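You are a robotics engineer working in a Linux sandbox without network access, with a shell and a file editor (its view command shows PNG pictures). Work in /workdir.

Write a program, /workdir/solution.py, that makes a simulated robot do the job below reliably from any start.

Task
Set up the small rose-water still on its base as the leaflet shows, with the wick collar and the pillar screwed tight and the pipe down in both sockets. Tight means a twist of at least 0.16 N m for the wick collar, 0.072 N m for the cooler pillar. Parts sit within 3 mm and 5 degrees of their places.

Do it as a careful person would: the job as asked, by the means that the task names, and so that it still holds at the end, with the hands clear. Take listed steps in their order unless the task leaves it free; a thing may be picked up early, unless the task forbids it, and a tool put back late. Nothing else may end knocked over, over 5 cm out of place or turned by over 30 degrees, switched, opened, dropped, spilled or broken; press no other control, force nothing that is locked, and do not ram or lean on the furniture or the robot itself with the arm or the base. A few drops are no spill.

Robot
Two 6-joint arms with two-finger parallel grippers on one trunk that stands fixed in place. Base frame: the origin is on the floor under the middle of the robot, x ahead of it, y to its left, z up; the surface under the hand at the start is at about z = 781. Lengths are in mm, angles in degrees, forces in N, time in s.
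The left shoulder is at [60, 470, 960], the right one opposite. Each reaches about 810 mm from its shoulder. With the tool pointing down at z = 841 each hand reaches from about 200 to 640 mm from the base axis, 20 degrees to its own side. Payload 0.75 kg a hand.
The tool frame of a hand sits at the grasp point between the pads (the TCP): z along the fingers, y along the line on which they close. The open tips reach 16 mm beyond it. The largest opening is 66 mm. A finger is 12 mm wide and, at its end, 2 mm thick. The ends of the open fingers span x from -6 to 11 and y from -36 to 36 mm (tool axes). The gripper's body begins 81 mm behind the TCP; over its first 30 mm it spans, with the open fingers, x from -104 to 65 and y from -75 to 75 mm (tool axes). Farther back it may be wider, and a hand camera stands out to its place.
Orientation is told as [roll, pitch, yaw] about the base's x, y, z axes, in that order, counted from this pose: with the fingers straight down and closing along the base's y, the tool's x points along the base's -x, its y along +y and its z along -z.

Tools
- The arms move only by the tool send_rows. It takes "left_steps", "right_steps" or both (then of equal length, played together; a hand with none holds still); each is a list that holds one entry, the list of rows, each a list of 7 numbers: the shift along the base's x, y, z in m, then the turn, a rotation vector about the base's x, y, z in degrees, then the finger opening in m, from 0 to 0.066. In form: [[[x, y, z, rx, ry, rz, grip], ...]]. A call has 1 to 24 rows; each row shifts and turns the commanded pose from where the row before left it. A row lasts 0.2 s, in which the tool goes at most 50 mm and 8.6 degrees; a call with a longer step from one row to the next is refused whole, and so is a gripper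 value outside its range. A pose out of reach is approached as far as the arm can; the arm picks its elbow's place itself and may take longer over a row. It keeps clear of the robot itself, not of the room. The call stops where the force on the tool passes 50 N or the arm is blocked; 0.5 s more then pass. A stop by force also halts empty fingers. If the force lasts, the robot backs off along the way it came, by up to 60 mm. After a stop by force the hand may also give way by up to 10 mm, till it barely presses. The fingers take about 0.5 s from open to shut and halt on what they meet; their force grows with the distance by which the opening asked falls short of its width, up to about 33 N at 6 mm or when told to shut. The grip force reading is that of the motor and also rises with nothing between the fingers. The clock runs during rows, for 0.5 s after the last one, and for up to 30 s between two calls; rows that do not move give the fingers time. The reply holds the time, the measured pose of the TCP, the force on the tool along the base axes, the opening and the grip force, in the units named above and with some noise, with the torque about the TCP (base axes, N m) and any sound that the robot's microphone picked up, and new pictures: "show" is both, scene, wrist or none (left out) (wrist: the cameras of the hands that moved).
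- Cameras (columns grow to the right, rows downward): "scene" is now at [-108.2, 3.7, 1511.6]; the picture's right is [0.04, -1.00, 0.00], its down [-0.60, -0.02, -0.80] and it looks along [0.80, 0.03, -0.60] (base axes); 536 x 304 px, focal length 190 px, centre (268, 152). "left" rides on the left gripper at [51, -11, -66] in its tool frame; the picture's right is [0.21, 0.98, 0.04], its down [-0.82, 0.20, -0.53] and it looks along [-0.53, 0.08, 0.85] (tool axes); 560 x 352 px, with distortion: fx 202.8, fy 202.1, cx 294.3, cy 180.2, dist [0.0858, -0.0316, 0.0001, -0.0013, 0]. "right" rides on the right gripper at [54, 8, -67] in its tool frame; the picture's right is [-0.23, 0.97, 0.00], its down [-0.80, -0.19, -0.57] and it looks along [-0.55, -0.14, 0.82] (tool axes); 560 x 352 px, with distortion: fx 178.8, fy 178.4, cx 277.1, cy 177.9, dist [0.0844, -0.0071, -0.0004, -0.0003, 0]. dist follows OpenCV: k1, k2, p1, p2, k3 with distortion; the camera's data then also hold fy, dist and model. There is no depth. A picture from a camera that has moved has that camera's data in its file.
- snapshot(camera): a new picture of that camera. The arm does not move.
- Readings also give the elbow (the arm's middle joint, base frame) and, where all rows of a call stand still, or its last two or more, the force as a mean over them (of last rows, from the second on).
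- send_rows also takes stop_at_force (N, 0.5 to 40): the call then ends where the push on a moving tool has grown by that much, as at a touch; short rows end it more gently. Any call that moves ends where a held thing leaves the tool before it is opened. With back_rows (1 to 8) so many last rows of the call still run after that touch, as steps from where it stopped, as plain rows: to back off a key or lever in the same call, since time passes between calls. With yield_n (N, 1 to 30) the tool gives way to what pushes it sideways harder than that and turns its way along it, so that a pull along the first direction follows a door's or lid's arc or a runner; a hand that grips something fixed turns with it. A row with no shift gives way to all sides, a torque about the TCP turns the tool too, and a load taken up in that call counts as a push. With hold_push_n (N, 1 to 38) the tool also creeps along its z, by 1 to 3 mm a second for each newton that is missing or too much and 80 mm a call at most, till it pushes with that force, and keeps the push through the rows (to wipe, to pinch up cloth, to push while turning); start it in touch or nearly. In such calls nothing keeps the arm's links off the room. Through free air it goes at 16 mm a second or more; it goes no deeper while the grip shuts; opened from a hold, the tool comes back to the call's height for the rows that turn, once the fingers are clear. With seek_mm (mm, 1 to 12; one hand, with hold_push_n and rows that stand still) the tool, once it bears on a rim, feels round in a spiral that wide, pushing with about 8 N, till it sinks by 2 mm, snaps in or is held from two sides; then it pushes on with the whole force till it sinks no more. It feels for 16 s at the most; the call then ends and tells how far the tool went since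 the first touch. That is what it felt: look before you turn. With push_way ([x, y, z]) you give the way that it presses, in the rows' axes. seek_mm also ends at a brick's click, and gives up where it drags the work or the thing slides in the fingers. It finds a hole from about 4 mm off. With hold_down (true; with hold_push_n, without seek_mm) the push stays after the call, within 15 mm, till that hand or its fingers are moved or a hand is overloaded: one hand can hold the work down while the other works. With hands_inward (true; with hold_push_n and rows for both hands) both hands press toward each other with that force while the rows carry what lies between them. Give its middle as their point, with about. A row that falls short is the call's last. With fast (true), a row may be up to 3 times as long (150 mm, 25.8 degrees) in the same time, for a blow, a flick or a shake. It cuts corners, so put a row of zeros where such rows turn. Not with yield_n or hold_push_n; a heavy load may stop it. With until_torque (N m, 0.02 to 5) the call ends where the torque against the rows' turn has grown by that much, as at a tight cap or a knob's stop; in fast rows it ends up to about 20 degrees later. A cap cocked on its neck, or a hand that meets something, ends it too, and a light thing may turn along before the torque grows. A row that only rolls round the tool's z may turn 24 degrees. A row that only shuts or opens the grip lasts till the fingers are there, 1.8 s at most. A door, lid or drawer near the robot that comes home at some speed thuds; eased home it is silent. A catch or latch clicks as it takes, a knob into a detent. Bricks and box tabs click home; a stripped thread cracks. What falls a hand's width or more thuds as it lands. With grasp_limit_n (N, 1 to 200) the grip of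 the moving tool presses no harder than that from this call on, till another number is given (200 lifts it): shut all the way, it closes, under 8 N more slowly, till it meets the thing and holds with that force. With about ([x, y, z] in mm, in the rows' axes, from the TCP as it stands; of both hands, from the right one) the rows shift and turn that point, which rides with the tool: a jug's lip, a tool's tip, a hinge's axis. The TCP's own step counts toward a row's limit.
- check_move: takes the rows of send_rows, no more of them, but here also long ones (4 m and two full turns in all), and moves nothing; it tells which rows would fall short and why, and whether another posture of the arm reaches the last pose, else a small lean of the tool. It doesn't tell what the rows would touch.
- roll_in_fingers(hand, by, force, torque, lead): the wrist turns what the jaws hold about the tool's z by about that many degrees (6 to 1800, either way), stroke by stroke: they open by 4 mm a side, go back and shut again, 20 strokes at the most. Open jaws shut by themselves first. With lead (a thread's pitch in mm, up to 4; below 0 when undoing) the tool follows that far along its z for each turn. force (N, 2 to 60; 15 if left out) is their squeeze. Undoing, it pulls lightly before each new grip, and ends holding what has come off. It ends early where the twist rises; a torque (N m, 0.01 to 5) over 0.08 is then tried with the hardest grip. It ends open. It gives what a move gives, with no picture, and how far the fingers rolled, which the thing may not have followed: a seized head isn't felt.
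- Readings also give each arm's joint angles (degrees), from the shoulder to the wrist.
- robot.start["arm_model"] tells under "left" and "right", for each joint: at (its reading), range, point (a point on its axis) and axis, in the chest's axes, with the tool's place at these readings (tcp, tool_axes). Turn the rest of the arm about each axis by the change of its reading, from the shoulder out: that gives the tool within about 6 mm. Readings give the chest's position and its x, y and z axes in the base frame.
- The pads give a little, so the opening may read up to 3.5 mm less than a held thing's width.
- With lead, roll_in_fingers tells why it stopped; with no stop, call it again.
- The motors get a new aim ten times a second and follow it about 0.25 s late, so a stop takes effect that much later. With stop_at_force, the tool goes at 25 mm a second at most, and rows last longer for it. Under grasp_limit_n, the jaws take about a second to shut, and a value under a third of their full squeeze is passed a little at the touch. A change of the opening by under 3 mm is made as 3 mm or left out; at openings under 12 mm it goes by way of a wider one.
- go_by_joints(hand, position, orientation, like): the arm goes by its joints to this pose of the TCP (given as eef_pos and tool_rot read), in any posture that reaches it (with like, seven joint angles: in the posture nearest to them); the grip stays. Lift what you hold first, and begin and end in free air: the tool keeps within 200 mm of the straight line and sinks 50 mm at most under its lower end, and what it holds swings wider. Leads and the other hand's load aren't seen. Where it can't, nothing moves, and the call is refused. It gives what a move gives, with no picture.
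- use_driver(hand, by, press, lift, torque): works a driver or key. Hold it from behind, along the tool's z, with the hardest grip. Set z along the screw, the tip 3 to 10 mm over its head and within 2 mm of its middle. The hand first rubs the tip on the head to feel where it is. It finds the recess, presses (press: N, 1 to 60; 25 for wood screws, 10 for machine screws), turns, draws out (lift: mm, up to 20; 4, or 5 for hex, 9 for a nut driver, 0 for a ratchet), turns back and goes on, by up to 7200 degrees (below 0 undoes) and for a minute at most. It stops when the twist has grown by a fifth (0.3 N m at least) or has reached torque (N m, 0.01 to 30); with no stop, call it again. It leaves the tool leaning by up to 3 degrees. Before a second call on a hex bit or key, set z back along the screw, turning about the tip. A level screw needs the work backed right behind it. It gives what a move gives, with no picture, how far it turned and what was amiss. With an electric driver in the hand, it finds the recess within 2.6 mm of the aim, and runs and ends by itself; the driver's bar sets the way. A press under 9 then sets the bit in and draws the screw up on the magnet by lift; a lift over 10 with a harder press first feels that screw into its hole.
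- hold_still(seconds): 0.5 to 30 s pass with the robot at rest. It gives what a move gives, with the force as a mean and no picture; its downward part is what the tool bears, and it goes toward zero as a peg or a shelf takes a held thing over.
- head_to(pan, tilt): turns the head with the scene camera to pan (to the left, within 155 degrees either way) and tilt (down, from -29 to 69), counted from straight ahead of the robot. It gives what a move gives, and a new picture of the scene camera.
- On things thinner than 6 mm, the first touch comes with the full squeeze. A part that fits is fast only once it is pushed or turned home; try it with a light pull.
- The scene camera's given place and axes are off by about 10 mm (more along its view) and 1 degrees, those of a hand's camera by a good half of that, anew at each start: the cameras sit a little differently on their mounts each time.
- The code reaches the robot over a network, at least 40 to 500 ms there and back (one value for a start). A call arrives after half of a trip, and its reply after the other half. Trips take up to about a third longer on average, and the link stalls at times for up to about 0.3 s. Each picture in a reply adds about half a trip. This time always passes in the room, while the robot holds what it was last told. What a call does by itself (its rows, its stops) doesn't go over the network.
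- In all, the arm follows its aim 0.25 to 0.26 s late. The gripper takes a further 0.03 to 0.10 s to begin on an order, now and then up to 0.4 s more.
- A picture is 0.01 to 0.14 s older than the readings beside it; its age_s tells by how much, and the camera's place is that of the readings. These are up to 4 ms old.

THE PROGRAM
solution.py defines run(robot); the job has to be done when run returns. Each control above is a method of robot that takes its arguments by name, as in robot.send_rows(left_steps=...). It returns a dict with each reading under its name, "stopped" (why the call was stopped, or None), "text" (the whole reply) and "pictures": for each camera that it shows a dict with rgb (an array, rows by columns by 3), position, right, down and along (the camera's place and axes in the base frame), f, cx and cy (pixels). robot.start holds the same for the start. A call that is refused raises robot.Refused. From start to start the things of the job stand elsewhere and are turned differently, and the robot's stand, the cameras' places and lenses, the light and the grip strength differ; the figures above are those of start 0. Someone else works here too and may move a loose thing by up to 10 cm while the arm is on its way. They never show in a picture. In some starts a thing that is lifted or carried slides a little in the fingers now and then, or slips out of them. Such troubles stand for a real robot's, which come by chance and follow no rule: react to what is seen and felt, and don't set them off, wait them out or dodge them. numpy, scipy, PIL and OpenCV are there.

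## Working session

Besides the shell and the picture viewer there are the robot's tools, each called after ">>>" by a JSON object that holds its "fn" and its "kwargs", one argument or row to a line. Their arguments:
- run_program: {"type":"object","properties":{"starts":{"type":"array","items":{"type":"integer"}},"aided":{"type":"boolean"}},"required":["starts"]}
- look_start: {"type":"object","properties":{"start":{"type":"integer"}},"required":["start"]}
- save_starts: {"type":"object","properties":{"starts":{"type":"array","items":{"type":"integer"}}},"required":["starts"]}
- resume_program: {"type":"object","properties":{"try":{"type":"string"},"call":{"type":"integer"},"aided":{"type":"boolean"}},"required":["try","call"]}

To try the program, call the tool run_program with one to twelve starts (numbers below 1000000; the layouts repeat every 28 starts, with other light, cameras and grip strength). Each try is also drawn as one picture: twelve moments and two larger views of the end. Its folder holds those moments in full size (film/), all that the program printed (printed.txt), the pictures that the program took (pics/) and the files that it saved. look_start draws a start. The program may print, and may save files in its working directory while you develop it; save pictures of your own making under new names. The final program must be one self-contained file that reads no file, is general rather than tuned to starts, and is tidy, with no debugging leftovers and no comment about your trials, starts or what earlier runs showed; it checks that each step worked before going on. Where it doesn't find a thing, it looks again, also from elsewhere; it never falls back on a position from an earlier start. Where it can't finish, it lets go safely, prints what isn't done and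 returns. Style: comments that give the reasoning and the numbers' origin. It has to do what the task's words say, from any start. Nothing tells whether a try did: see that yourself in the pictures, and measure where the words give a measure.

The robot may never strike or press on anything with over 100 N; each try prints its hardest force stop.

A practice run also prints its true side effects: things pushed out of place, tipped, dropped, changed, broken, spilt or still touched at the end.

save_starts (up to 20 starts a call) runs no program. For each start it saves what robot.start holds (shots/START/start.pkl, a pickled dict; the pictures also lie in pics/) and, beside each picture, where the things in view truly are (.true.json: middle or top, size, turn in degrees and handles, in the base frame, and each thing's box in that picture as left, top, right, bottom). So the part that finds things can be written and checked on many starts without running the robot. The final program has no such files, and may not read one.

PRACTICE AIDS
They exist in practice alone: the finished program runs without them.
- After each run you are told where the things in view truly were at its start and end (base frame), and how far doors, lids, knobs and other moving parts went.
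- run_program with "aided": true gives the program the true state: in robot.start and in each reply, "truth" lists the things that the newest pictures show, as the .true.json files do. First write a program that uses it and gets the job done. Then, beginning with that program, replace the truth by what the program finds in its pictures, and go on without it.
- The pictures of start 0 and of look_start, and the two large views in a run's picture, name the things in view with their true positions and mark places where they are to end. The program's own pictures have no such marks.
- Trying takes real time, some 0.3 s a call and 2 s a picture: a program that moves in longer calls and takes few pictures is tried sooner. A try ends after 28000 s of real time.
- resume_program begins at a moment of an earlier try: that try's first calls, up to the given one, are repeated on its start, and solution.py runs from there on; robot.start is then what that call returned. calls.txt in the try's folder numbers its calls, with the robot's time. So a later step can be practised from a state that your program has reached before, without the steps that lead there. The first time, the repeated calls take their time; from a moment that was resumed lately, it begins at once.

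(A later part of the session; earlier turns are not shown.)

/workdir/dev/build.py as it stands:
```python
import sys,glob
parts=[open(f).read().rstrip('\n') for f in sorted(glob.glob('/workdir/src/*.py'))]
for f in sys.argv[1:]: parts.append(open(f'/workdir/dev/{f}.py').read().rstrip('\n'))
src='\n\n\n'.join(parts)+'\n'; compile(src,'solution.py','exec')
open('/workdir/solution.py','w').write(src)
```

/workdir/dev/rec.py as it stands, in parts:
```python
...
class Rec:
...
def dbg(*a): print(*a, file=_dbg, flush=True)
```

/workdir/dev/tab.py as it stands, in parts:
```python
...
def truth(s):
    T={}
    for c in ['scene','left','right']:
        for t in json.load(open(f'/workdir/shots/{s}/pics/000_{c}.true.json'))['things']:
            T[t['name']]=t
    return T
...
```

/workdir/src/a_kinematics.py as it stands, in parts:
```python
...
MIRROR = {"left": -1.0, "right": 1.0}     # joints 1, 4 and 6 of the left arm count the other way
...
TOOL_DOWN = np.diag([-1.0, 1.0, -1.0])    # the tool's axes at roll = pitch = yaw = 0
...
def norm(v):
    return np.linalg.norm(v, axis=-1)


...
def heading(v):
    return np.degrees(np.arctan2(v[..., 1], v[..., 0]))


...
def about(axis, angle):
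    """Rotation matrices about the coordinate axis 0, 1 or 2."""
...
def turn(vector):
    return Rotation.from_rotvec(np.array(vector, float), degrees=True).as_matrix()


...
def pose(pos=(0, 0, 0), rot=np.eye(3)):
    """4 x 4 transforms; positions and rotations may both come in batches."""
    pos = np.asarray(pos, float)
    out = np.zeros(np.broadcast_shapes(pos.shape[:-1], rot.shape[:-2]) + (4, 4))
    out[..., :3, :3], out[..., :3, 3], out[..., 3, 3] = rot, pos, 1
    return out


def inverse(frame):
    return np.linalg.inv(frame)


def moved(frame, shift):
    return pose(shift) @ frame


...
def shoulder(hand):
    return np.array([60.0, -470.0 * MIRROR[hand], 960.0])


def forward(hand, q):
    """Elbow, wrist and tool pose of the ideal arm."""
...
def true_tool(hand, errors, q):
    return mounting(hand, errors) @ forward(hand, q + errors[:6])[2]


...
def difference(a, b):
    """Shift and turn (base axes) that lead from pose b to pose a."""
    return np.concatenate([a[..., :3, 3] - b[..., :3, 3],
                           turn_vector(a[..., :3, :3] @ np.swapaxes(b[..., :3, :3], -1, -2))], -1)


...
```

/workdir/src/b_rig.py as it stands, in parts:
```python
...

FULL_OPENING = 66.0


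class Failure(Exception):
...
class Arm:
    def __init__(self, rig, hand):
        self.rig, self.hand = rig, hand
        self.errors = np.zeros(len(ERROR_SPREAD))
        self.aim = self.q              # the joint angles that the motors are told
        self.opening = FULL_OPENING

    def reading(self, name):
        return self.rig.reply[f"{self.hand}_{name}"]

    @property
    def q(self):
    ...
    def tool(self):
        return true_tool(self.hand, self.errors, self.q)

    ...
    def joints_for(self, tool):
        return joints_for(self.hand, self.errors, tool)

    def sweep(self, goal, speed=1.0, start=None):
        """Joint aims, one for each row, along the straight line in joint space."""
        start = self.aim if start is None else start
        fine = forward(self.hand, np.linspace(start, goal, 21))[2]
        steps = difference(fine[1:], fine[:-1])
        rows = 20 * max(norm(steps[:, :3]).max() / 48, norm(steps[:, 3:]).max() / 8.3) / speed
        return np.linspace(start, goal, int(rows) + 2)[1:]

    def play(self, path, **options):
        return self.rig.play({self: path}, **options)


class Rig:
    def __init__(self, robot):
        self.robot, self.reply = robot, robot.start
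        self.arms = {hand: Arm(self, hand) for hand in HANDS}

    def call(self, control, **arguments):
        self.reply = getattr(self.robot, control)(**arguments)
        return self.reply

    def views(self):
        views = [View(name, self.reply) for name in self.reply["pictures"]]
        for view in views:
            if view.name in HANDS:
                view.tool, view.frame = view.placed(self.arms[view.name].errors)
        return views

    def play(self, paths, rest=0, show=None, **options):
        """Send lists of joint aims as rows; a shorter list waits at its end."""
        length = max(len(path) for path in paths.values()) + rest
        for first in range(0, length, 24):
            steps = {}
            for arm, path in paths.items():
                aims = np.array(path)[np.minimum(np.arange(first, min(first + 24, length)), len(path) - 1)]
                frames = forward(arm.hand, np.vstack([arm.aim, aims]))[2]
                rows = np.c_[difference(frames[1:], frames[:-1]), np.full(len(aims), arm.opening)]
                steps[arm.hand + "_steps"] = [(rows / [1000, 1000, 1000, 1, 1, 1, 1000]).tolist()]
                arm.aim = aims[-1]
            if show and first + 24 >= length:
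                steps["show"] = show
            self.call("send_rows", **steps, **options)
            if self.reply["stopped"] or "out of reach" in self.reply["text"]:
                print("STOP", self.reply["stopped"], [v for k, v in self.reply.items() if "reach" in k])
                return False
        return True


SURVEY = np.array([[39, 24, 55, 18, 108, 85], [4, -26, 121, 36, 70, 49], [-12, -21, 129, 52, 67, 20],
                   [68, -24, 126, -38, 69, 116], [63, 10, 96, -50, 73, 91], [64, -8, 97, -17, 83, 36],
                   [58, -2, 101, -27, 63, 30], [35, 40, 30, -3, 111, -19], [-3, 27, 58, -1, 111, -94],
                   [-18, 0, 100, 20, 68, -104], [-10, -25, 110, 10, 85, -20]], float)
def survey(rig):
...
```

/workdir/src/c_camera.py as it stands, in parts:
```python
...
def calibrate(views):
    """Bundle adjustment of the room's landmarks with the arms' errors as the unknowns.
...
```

View /workdir/dev/m1.png

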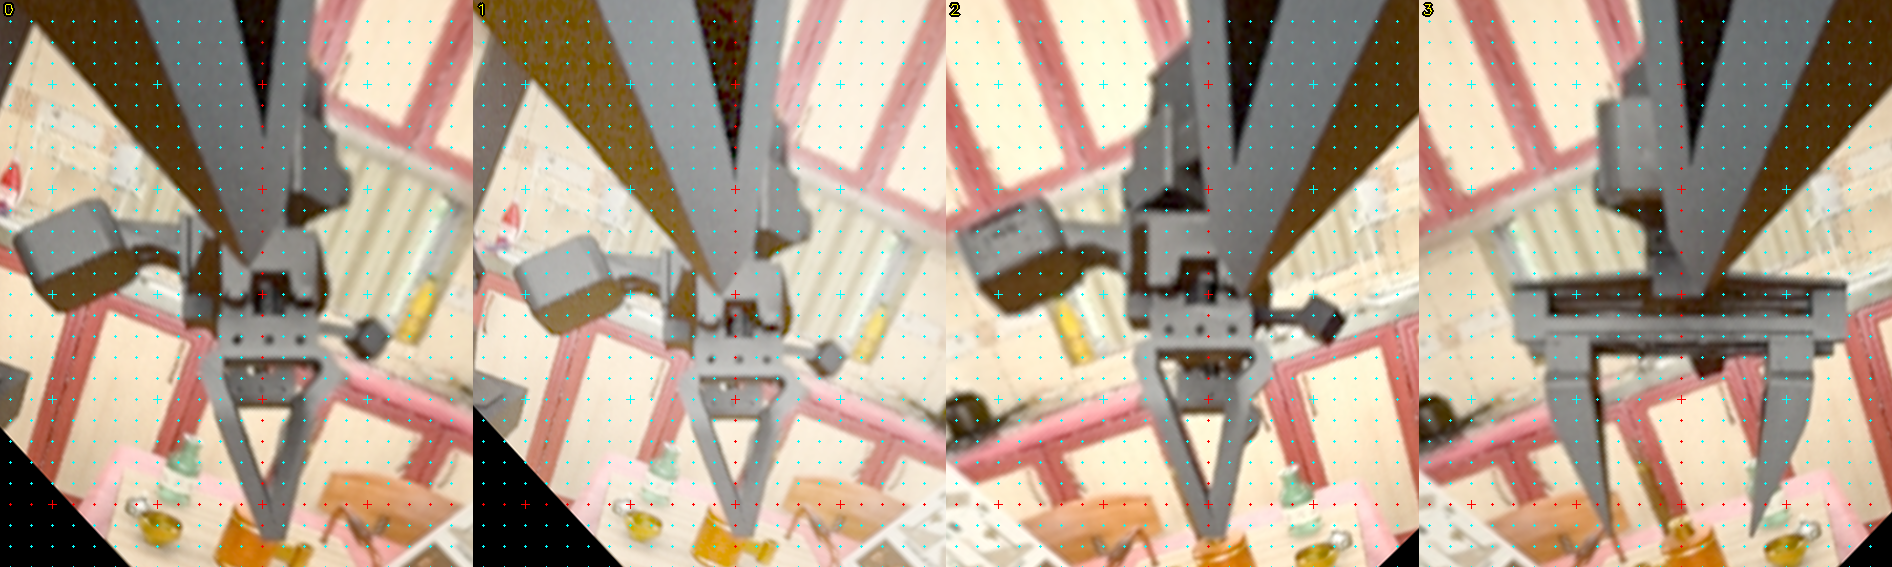

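```bash
cd /workdir
python3 - <<'EOF'
s=open('/workdir/src/b_rig.py').read()
s=s.replace('''        self.opening = FULL_OPENING

''','''        self.opening = FULL_OPENING
        self.wanted = self.q           # where the joints are meant to be
        self.sag = np.zeros(6)         # how far load holds them off their aim
        self.drag = np.zeros(6)        # -1 to 1: which way each joint last moved against its friction

''',1)
s=s.replace('''FULL_OPENING = 66.0
''','''FULL_OPENING = 66.0
FRICTION_LAG = np.array([0.08, 0.65, 0.35, 0.15, 0.15, 0.15])    # degrees by which a joint trails its aim
''',1)
s=s.replace('''        return self.rig.play({self: path}, **options)
''','''        return self.rig.play({self: path}, **options)

    def anchor(self, q):
        """Rows are relative; this absolute move tells where the commanded pose is."""
        goal = forward(self.hand, q)[2]
        angles = Rotation.from_matrix(goal[:3, :3] @ TOOL_DOWN).as_euler("xyz", degrees=True)
        self.rig.call("go_by_joints", hand=self.hand, position=goal[:3, 3].tolist(), orientation=angles.tolist(),
                      like=np.insert(q, 2, 0).tolist())
        self.aim, self.wanted = q, self.q

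    def follow(self, path, free=True, **options):
        """Lead the joints along a path, aiming ahead by friction and sag. In free air the sag is learnt anew."""
        aims = []
        for q in path:
            self.drag = np.clip(self.drag + (q - self.wanted) / 0.12, -1, 1)
            self.wanted = q
            aims.append(q - self.sag + FRICTION_LAG * self.drag)
        done = self.play(aims, **options)
        if free and done:
            self.sag = self.sag + self.q - self.wanted
            self.wanted = self.q
        return done

    def line(self, goal, step):
        """Joint angles along the straight line to a pose, `step` mm to a row."""
        start = true_tool(self.hand, self.errors, self.wanted)
        way = difference(goal, start)
        share = np.linspace(0, 1, int(max(norm(way[:3]) / step, norm(way[3:]) / 6)) + 2)[1:, None]
        return self.joints_for(pose(start[:3, 3] + share * way[:3], turn(share * way[3:]) @ start[:3, :3]))

    def glide(self, goal, step=20, **options):
        return self.follow(self.line(goal, step), **options)

    def settle(self, goal, tolerance=0.5, tries=4):
        for _ in range(tries):
            miss = difference(self.tool, goal)
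            if norm(miss[:2]) < tolerance and abs(miss[2]) < 3 * tolerance:
                break
            self.glide(goal)
''',1)
open('/workdir/src/b_rig.py','w').write(s)
EOF
cat > dev/xl.py <<'EOF'
def lean(h,p,tilt,daz=0,roll=0):
    p=np.array(p,float); return pose(p,about(2,heading(p-shoulder(h))+daz)@about(1,-tilt)@TOOL_DOWN@about(2,roll))@pose([-2.5,0,0])
def extra(r): return {k:v for k,v in r.items() if not k.startswith(('left_','right_','chest','head','right joints','left joints')) and k not in('text','pictures','truth') and v is not None}
def okq(q): return ((q>[-60,-60,22,-150,12,-170])&(q<[100,66,160,150,120,170])).all(-1)
def boot(robot):
    rig=Rig(robot); views=survey(rig); errs,cnt=calibrate(views)
    pickle.dump((errs,[v.frame for v in views]),open('cal.pkl','wb'))
    for h,a in rig.arms.items(): a.errors=errs[h]; a.anchor(SURVEY[-1]+[5,0,0,0,0,0])
    return rig,views
def go(a,T,**o): return a.follow(a.sweep(a.joints_for(T) if T.shape==(4,4) else T,.75,a.wanted),rest=1,**o)
def tr(robot,n):
    t=robot.truth[n]; return t['centre'],t['yaw'],t['tilt']
EOF
cat > dev/x3.py <<'EOF'
def run(robot):
    robot=Rec(robot); rig,views=boot(robot); marks=[]
    for name,h,dz,op,dist in [('spirit burner','left',-13,66,140),('stove ring','left',-2,30,190),('still pot','left',0,66,190),('petal basket','left',-2,36,140),('onion head','left',1,44,160),
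         ('wick collar','right',-5,50,135),('drip funnel','right',7,60,135),('receiver bottle','right',1,46,140),('cooler drum','right',4,44,160),('cooler pillar','right',-40,40,160),('swan neck pipe','right',-4,44,190)]:
        A=rig.arms[h]; O=rig.arms['left' if h=='right' else 'right']; t=robot.truth[name]; top=t['foot_top_z'][1]
        c=np.array(t['centre']); p=np.r_[c[:2],top+dz]; daz=0; roll=0
        if name=='stove ring': p=p+about(2,heading(p-shoulder(h)))@[0,t['size'][0]/2-2,0]; daz=heading(c-shoulder(h))-heading(p-shoulder(h))
        if name=='cooler drum': p=p-about(2,t['yaw'])@[0,(t['size'][1]-t['size'][0])/2,0]
        if name=='swan neck pipe': daz=t['yaw']+90-heading(p-shoulder(h)); roll=90
        tilt=next(tl for tl in range(10,60,5) if okq(A.joints_for(moved(lean(h,p,tl,daz,roll),[[0,0,0],[0,0,max(60,990-p[2])]]))).all())
        G=lean(h,p,tilt,daz,roll); H=moved(G,[0,0,max(60,990-p[2])])
        def mark(k): marks.append((name,k,robot.n))
        A.opening=op; go(A,H); A.glide(moved(G,[0,0,45]),show='wrist'); mark('hover'); A.glide(moved(G,[0,0,25])); e1=difference(A.tool,moved(G,[0,0,25])); A.glide(G,8,show='wrist'); mark('open'); e2=difference(A.tool,G)
        A.opening=0; A.follow([A.wanted],free=False,rest=4); held=inverse(A.tool)@np.r_[c,1]; Gt=A.tool; mark('shut')
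        dbg(name,tilt,e1[:3],e2[:3],'shut',difference(A.tool,G)[:3],A.gap,A.reading('grip_force'),tr(robot,name))
        A.glide(moved(G,[0,0,25]),6,free=False); A.glide(H,show='wrist'); mark('lifted'); dbg('  lifted',difference(A.tool,H)[:3],A.gap,A.sag,tr(robot,name),(A.tool@held)[:3],extra(rig.reply))
        S=lean(h,[350,-40*MIRROR[h],1010],tilt,0,roll); go(A,S); ctr=(A.tool@held)[:3]-[0,0,45 if name=='cooler pillar' else 5]
        for e in (-25,0,35):
            az=heading(ctr-shoulder(O.hand)); eye=ctr-dist*about(2,az)@about(1,-e)@[1,0,0]
            V=pose(eye,about(2,az)@about(1,-(55 if e<0 else 65))@TOOL_DOWN)@pose([-52,0,66])
            O.opening=66; go(O,V,show='wrist'); mark(f'side{e}')
        dbg('  shown',tr(robot,name),(A.tool@held)[:3],A.sag)
        go(O,SURVEY[-1]+[25,0,0,0,0,0]); go(A,H); A.glide(moved(Gt,[0,0,36])); A.glide(moved(Gt,[0,0,28])); A.settle(moved(Gt,[0,0,26])); A.glide(moved(Gt,[0,0,1]),5,free=False)
        e=difference(A.tool,Gt); A.opening=op; A.follow([A.wanted],free=False,rest=2); A.glide(H,free=False,show='wrist'); dbg('  back',e[:3],tr(robot,name),rig.reply['time_s'])
        if name=='onion head': go(A,SURVEY[-1]+[25,0,0,0,0,0])
        pickle.dump(marks,open('marks.pkl','wb'))
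EOF
python3 dev/build.py rec xl x3
```

```text
(no output)
```

>>> {"fn": "run_program", "kwargs": {
  "starts": [7,27],
  "aided": true
}}

```text
start 7: the program crashed; ended at 100 s after 44 calls; force stops 1, the hardest at 50 N; side effects: rs stove is still touched; picture: runs/009_start7/film.png
truly, at the start (base frame, mm): still base middle [515.0, -14.0, 795.0], turned -83.0 degrees; spirit burner middle [385.0, 233.0, 818.0], turned -12.0 degrees; stove ring middle [434.0, 374.0, 835.0], turned 147.0 degrees; still pot middle [553.0, 399.0, 843.0], turned 126.0 degrees; petal basket middle [464.0, 267.0, 830.0], turned -61.0 degrees; onion head middle [598.0, 248.0, 841.0], turned -161.0 degrees; receiver bottle middle [392.0, -406.0, 838.0], turned 159.0 degrees; drip funnel middle [378.0, -283.0, 804.0], turned 130.0 degrees; cooler drum middle [485.0, -289.0, 832.0], turned -93.0 degrees; swan neck pipe middle [592.0, -349.0, 824.0], turned -91.0 degrees; wick collar middle [357.0, -338.0, 813.0], turned 42.0 degrees; cooler pillar middle [518.0, -422.0, 864.0], turned -9.0 degrees; still cooler board middle [480.0, -348.0, 802.0], turned -91.0 degrees
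truly, at the end (base frame, mm): still base middle [515.0, -14.0, 795.0], turned -83.0 degrees; spirit burner middle [384.0, 231.0, 818.0], turned -12.0 degrees; stove ring middle [329.0, 39.0, 983.0], turned 112.0 degrees; still pot middle [553.0, 399.0, 843.0], turned 126.0 degrees; petal basket middle [464.0, 267.0, 830.0], turned -61.0 degrees; onion head middle [598.0, 248.0, 841.0], turned -161.0 degrees; receiver bottle middle [392.0, -406.0, 838.0], turned 159.0 degrees; drip funnel middle [378.0, -283.0, 804.0], turned 130.0 degrees; cooler drum middle [485.0, -289.0, 832.0], turned -93.0 degrees; wick collar middle [357.0, -338.0, 813.0], turned 42.0 degrees; cooler pillar middle [518.0, -422.0, 864.0], turned -9.0 degrees; still pot board middle [494.0, 334.0, 789.0], turned -88.0 degrees
STOP stopped in row 4 (right hand): the arm was blocked; the commanded pose is now the measured one ['row 3 (row 3: joint 4, 6 at its end (1 is at the shoulder); short by 27.0 mm and 3.0 degrees)']
STOP stopped in row 11 (right hand): the force on the tool passed its limit at 50 N (the readings are from after the stop) (hand on the other arm); the commanded pose is now the measured one []
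Traceback (most recent call last):
  File "solution.py", line 539, in run
    O.opening=66; go(O,V,show='wrist'); mark(f'side{e}')
                  ~~^^^^^^^^^^^^^^^^^^
  File "solution.py", line 514, in go
    def go(a,T,**o): return a.follow(a.sweep(a.joints_for(T) if T.shape==(4,4) else T,.75,a.wanted),rest=1,**o)
                            ~~~~~~~~^^^^^^^^^^^^^^^^^^^^^^^^^^^^^^^^^^^^^^^^^^^^^^^^^^^^^^^^^^^^^^^^^^^^^^^^^^^
  File "solution.py", line 217, in follow
    done = self.play(aims, **options)
  File "solution.py", line 200, in play
    return self.rig.play({self: path}, **options)
           ~~~~~~~~~~~~~^^^^^^^^^^^^^^^^^^^^^^^^^
  File "solution.py", line 270, in play
    self.call("send_rows", **steps, **options)
    ~~~~~~~~~^^^^^^^^^^^^^^^^^^^^^^^^^^^^^^^^^
  File "solution.py", line 247, in call
    self.reply = getattr(self.robot, control)(**arguments)
                 ~~~~~~~~~~~~~~~~~~~~~~~~~~~~^^^^^^^^^^^^^
  File "solution.py", line 499, in f
    r = getattr(s.r, name)(**a); s.n += 1; s.put(name, a, r); s.see(r); return r
Refused: row 1 steps farther than a row can; nothing moved

start 27: the program crashed; ended at 84 s after 46 calls; force stops 1, the hardest at 50 N; side effects: rs stove is still touched; picture: runs/009_start27/film.png
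truly, at the start (base frame, mm): still base middle [502.0, 45.0, 800.0], turned -84.0 degrees; spirit burner middle [402.0, 263.0, 825.0], turned 12.0 degrees; stove ring middle [400.0, 378.0, 841.0], turned -96.0 degrees; still pot middle [571.0, 400.0, 849.0], turned -104.0 degrees; petal basket middle [482.0, 247.0, 836.0], turned -56.0 degrees; onion head middle [567.0, 275.0, 847.0], turned 95.0 degrees; receiver bottle middle [434.0, -343.0, 842.0], turned -161.0 degrees; drip funnel middle [411.0, -222.0, 809.0], turned -125.0 degrees; cooler drum middle [516.0, -215.0, 837.0], turned -83.0 degrees; swan neck pipe middle [628.0, -260.0, 829.0], turned -83.0 degrees; wick collar middle [413.0, -282.0, 818.0], turned -71.0 degrees; cooler pillar middle [565.0, -340.0, 868.0], turned -36.0 degrees; still cooler board middle [518.0, -273.0, 808.0], turned -83.0 degrees; still pot board middle [483.0, 345.0, 795.0], turned -82.0 degrees
truly, at the end (base frame, mm): still base middle [502.0, 45.0, 800.0], turned -84.0 degrees; spirit burner middle [413.0, 264.0, 825.0], turned 29.0 degrees; stove ring middle [373.0, 59.0, 950.0], turned -124.0 degrees; still pot middle [571.0, 400.0, 849.0], turned -104.0 degrees; petal basket middle [482.0, 247.0, 836.0], turned -56.0 degrees; onion head middle [567.0, 275.0, 847.0], turned 95.0 degrees; receiver bottle middle [434.0, -343.0, 842.0], turned -161.0 degrees; drip funnel middle [411.0, -222.0, 809.0], turned -125.0 degrees; cooler drum middle [516.0, -215.0, 837.0], turned -83.0 degrees; swan neck pipe middle [628.0, -260.0, 829.0], turned -83.0 degrees; wick collar middle [413.0, -282.0, 818.0], turned -71.0 degrees; cooler pillar middle [565.0, -340.0, 868.0], turned -36.0 degrees; still pot board middle [483.0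, 345.0, 795.0], turned -82.0 degrees; still cooler board middle [518.0, -273.0, 808.0], turned -83.0 degrees
truly, parts that move: kitchen scale tare button slides from 0 (shut) to 2 (open) mm: -0 at the start, -0 to -0 on the way, -0 at the end
STOP stopped in row 5 (right hand): the arm was blocked (hand on the other arm); the commanded pose is now the measured one []
STOP stopped in row 14 (right hand): the arm was blocked (hand on the other arm); the commanded pose is now the measured one []
STOP stopped in row 8 (right hand): the force on the tool passed its limit at 50 N (the readings are from after the stop) (hand on the other arm); the commanded pose is now the measured one ['row 8 (row 8: the arm would meet the other arm; short by 21.0 mm and 3.0 degrees)']
Traceback (most recent call last):
  File "solution.py", line 539, in run
    O.opening=66; go(O,V,show='wrist'); mark(f'side{e}')
                  ~~^^^^^^^^^^^^^^^^^^
  File "solution.py", line 514, in go
    def go(a,T,**o): return a.follow(a.sweep(a.joints_for(T) if T.shape==(4,4) else T,.75,a.wanted),rest=1,**o)
                            ~~~~~~~~^^^^^^^^^^^^^^^^^^^^^^^^^^^^^^^^^^^^^^^^^^^^^^^^^^^^^^^^^^^^^^^^^^^^^^^^^^^
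  File "solution.py", line 217, in follow
    done = self.play(aims, **options)
  File "solution.py", line 200, in play
    return self.rig.play({self: path}, **options)
           ~~~~~~~~~~~~~^^^^^^^^^^^^^^^^^^^^^^^^^
  File "solution.py", line 270, in play
    self.call("send_rows", **steps, **options)
    ~~~~~~~~~^^^^^^^^^^^^^^^^^^^^^^^^^^^^^^^^^
  File "solution.py", line 247, in call
    self.reply = getattr(self.robot, control)(**arguments)
                 ~~~~~~~~~~~~~~~~~~~~~~~~~~~~^^^^^^^^^^^^^
  File "solution.py", line 499, in f
    r = getattr(s.r, name)(**a); s.n += 1; s.put(name, a, r); s.see(r); return r
Refused: row 7 steps farther than a row can; nothing moved
```

```bash
cd /workdir; cat runs/009*/dbg.txt | sed 's/\.0\b//g'
```

```text
spirit burner 10 [-0.33 -1.06  0.57] [ 1.24 -1.69 -0.32] shut [ 0.76 -0.91 -1.32] 48.8 32.8 ([402, 263, 825], 13, 0)
  lifted [-0.99  1.71 -7.85] 48.8 [ 0.01  1.34  0.85 -0.08 -0.26  0.34] ([400, 266, 978], 13, 1) [400.19 265.64 978.52] {'time_s': 41.1}
  shown ([353, 51, 1012], -17, 3) [ 352.67   51.9  1013.2 ] [ 0.19  0.85  1.22 -0.12 -0.54  0.  ]
  back [ 3.89 -1.63 10.3 ] ([413, 264, 825], 29, 0) 67.8
stove ring 10 [-1.65  1.11  0.19] [-1.22 -1.61  0.55] shut [-1.24 -1.62  0.16] 3.4 33.5 ([401, 377, 841], -94, 0)
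  lifted [ 6.48  0.04 -5.63] 3.4 [-0.56 -1.34  0.33  0.04  0.89 -4.34] ([409, 379, 951], -94, 1) [407.62 379.89 950.95] {'time_s': 78.1, 'stops so far': 2}
spirit burner 10 [ 0.09  0.89 -0.56] [-0.71 -0.14  0.03] shut [-1.1  -0.42 -0.58] 50 30.3 ([384, 231, 818], -12, 0)
  lifted [-0.99 -1.06 -8.94] 50 [ 0.03  1.5   0.85  0.17 -0.27 -0.32] ([384, 230, 976], -13, 1) [385.04 232.37 975.65] {'time_s': 52.1}
  shown ([355, 47, 996], -34, 3) [356.76  49.06 995.23] [ 0.06  1.39  0.09 -0.24  0.16  0.13]
  back [0.13 0.48 2.68] ([384, 231, 818], -12, 0) 82.9
stove ring 10 [-1.21  1.1   1.01] [-0.54 -0.64  0.87] shut [-0.47 -0.72  0.48] 4.7 30.2 ([434, 373, 835], 147, 0)
  lifted [  4.74  -1.1  -12.31] 4.7 [-2.02  3.05 -3.66 -1.81  1.34  1.36] ([439, 372, 944], 147, 0) [438.4  373.64 944.53] {'time_s': 96.1, 'stops so far': '2, the hardest at 50 N'}
```

```bash
cd /workdir; ls; ls dev src runs; cat src/a_kinematics.py
```

```text
dev
pics
runs
shots
solution.py
src
start0
dev:
__pycache__
build.py
calcheck.py
cam0.py
design.py
env.py
fitkin.py
kin0.py
m1.png
m2.png
mont.py
rec.py
sfm0.py
stiff.py
tab.py
tab.txt
x1.py
x2.py
x3.py
xl.py

runs:
002_start1
004_start0
005_start1
005_start13
005_start3
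005_start8
006_start0
006_start1
006_start7
007_start0
007_start1
007_start2
007_start3
007_start4
007_start7
008_start7
009_start27
009_start7

src:
a_kinematics.py
b_rig.py
c_camera.py
import cv2
import numpy as np
from scipy import ndimage, sparse
from scipy.sparse.csgraph import connected_components
from scipy.spatial.transform import Rotation

# ======================================================================================
# Geometry and the arms' kinematics (mm and degrees throughout)
# ======================================================================================

HANDS = ("left", "right")
MIRROR = {"left": -1.0, "right": 1.0}     # joints 1, 4 and 6 of the left arm count the other way
UP = np.array([0.0, 0.0, 1.0])
TOOL_DOWN = np.diag([-1.0, 1.0, -1.0])    # the tool's axes at roll = pitch = yaw = 0
# Link sizes as robot.start["arm_model"] gives them; the upper arm has a 60 mm dog-leg.
UPPER_ARM = np.array([59.6, 0.0, 300.0])
FOREARM = 300.0
WRIST_TO_TCP = 199.9


def norm(v):
    return np.linalg.norm(v, axis=-1)


def unit(v):
    return v / np.maximum(norm(v), 1e-9)[..., None]


def wrap(angle):
    return (angle + 180.0) % 360.0 - 180.0


def heading(v):
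    return np.degrees(np.arctan2(v[..., 1], v[..., 0]))


def angle_between(a, b):
    return np.degrees(np.arccos(np.clip((unit(a) * unit(b)).sum(-1), -1, 1)))


def about(axis, angle):
    """Rotation matrices about the coordinate axis 0, 1 or 2."""
    a = np.radians(np.asarray(angle, float))
    i, j = (axis + 1) % 3, (axis + 2) % 3
    rot = np.zeros(a.shape + (3, 3))
    rot[..., axis, axis] = 1
    rot[..., i, i] = rot[..., j, j] = np.cos(a)
    rot[..., j, i] = np.sin(a)
    rot[..., i, j] = -np.sin(a)
    return rot


def turn(vector):
    return Rotation.from_rotvec(np.array(vector, float), degrees=True).as_matrix()


def turn_vector(rot):
    return Rotation.from_matrix(np.array(rot)).as_rotvec(degrees=True)


def pose(pos=(0, 0, 0), rot=np.eye(3)):
    """4 x 4 transforms; positions and rotations may both come in batches."""
    pos = np.asarray(pos, float)
    out = np.zeros(np.broadcast_shapes(pos.shape[:-1], rot.shape[:-2]) + (4, 4))
    out[..., :3, :3], out[..., :3, 3], out[..., 3, 3] = rot, pos, 1
    return out


def inverse(frame):
    return np.linalg.inv(frame)


def moved(frame, shift):
    return pose(shift) @ frame


def transform(frame, points):
    return points @ np.swapaxes(frame[..., :3, :3], -1, -2) + frame[..., None, :3, 3]


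def shoulder(hand):
    return np.array([60.0, -470.0 * MIRROR[hand], 960.0])


def forward(hand, q):
    """Elbow, wrist and tool pose of the ideal arm."""
    q, m = np.asarray(q, float), MIRROR[hand]
    rot = about(2, m * q[..., 0]) @ about(1, q[..., 1])
    elbow = shoulder(hand) + rot @ UPPER_ARM
    rot = rot @ about(1, q[..., 2])
    wrist = elbow + FOREARM * rot[..., 2]
    rot = rot @ about(2, m * q[..., 3]) @ about(1, q[..., 4]) @ about(2, m * q[..., 5])
    return elbow, wrist, pose(wrist + WRIST_TO_TCP * rot[..., 2], rot)


def backward(hand, tool):
    """Joint angles of the ideal arm (elbow up, wrist bent forward); NaN where out of reach."""
    m, upper = MIRROR[hand], norm(UPPER_ARM)
    w = tool[..., :3, 3] - WRIST_TO_TCP * tool[..., :3, 2] - shoulder(hand)
    cosine = (norm(w) ** 2 - upper ** 2 - FOREARM ** 2) / (2 * upper * FOREARM)
    bend = np.arccos(np.where(np.abs(cosine) <= 1, cosine, np.nan))
    dog_leg = np.arctan2(UPPER_ARM[0], UPPER_ARM[2])
    q1 = heading(w)
    q2 = np.degrees(np.arctan2(norm(w[..., :2]), w[..., 2]) - dog_leg
                    - np.arctan2(FOREARM * np.sin(bend), upper + FOREARM * np.cos(bend)))
    q3 = np.degrees(bend + dog_leg)
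    rest = np.swapaxes(about(2, q1) @ about(1, q2 + q3), -1, -2) @ tool[..., :3, :3]
    q4 = heading(rest[..., 2])
    q5 = np.degrees(np.arccos(np.clip(rest[..., 2, 2], -1, 1)))
    q6 = np.degrees(np.arctan2(rest[..., 2, 1], -rest[..., 2, 0]))
    return np.stack([m * q1, q2, q3, m * q4, q5, m * q6], -1)


# What separates an arm's readings from the truth, with the spread to be expected of each term:
# joint zeros (6), the camera on its bracket (shift 3, turn 3), the arm on the trunk (3 and 3).
ERROR_SPREAD = np.array([1, .5, .5, 3, 3, 3, 5, 5, 5, .4, .4, .4, 2.5, 2.5, 2.5, .3, .3, .3])


def mounting(hand, errors):
    return pose(shoulder(hand) + errors[12:15], turn(errors[15:18])) @ pose(-shoulder(hand))


def true_tool(hand, errors, q):
    return mounting(hand, errors) @ forward(hand, q + errors[:6])[2]


def joints_for(hand, errors, tool):
    return backward(hand, inverse(mounting(hand, errors)) @ tool) - errors[:6]


def difference(a, b):
    """Shift and turn (base axes) that lead from pose b to pose a."""
    return np.concatenate([a[..., :3, 3] - b[..., :3, 3],
                           turn_vector(a[..., :3, :3] @ np.swapaxes(b[..., :3, :3], -1, -2))], -1)


def jacobian(hand, q):
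    """Shift and turn of the tool for one degree of each joint."""
    return difference(forward(hand, q + 0.01 * np.eye(6))[2], forward(hand, q)[2]).T / 0.01


def read_joints(hand, reply):
    """Joint readings come in steps of 0.1 degrees (1 mm at the tool); the pose reading refines them."""
    q = np.delete(np.array(reply[hand + "_joint angles"], float), 2)
    rot = Rotation.from_euler("xyz", reply[hand + "_tool_rot"], degrees=True).as_matrix() @ TOOL_DOWN
    miss = difference(pose(reply[hand + "_eef_pos"], rot), forward(hand, q)[2])
    jac = jacobian(hand, q)
    return q + np.linalg.solve(jac.T @ jac + 2 * np.eye(6), jac.T @ miss)
```

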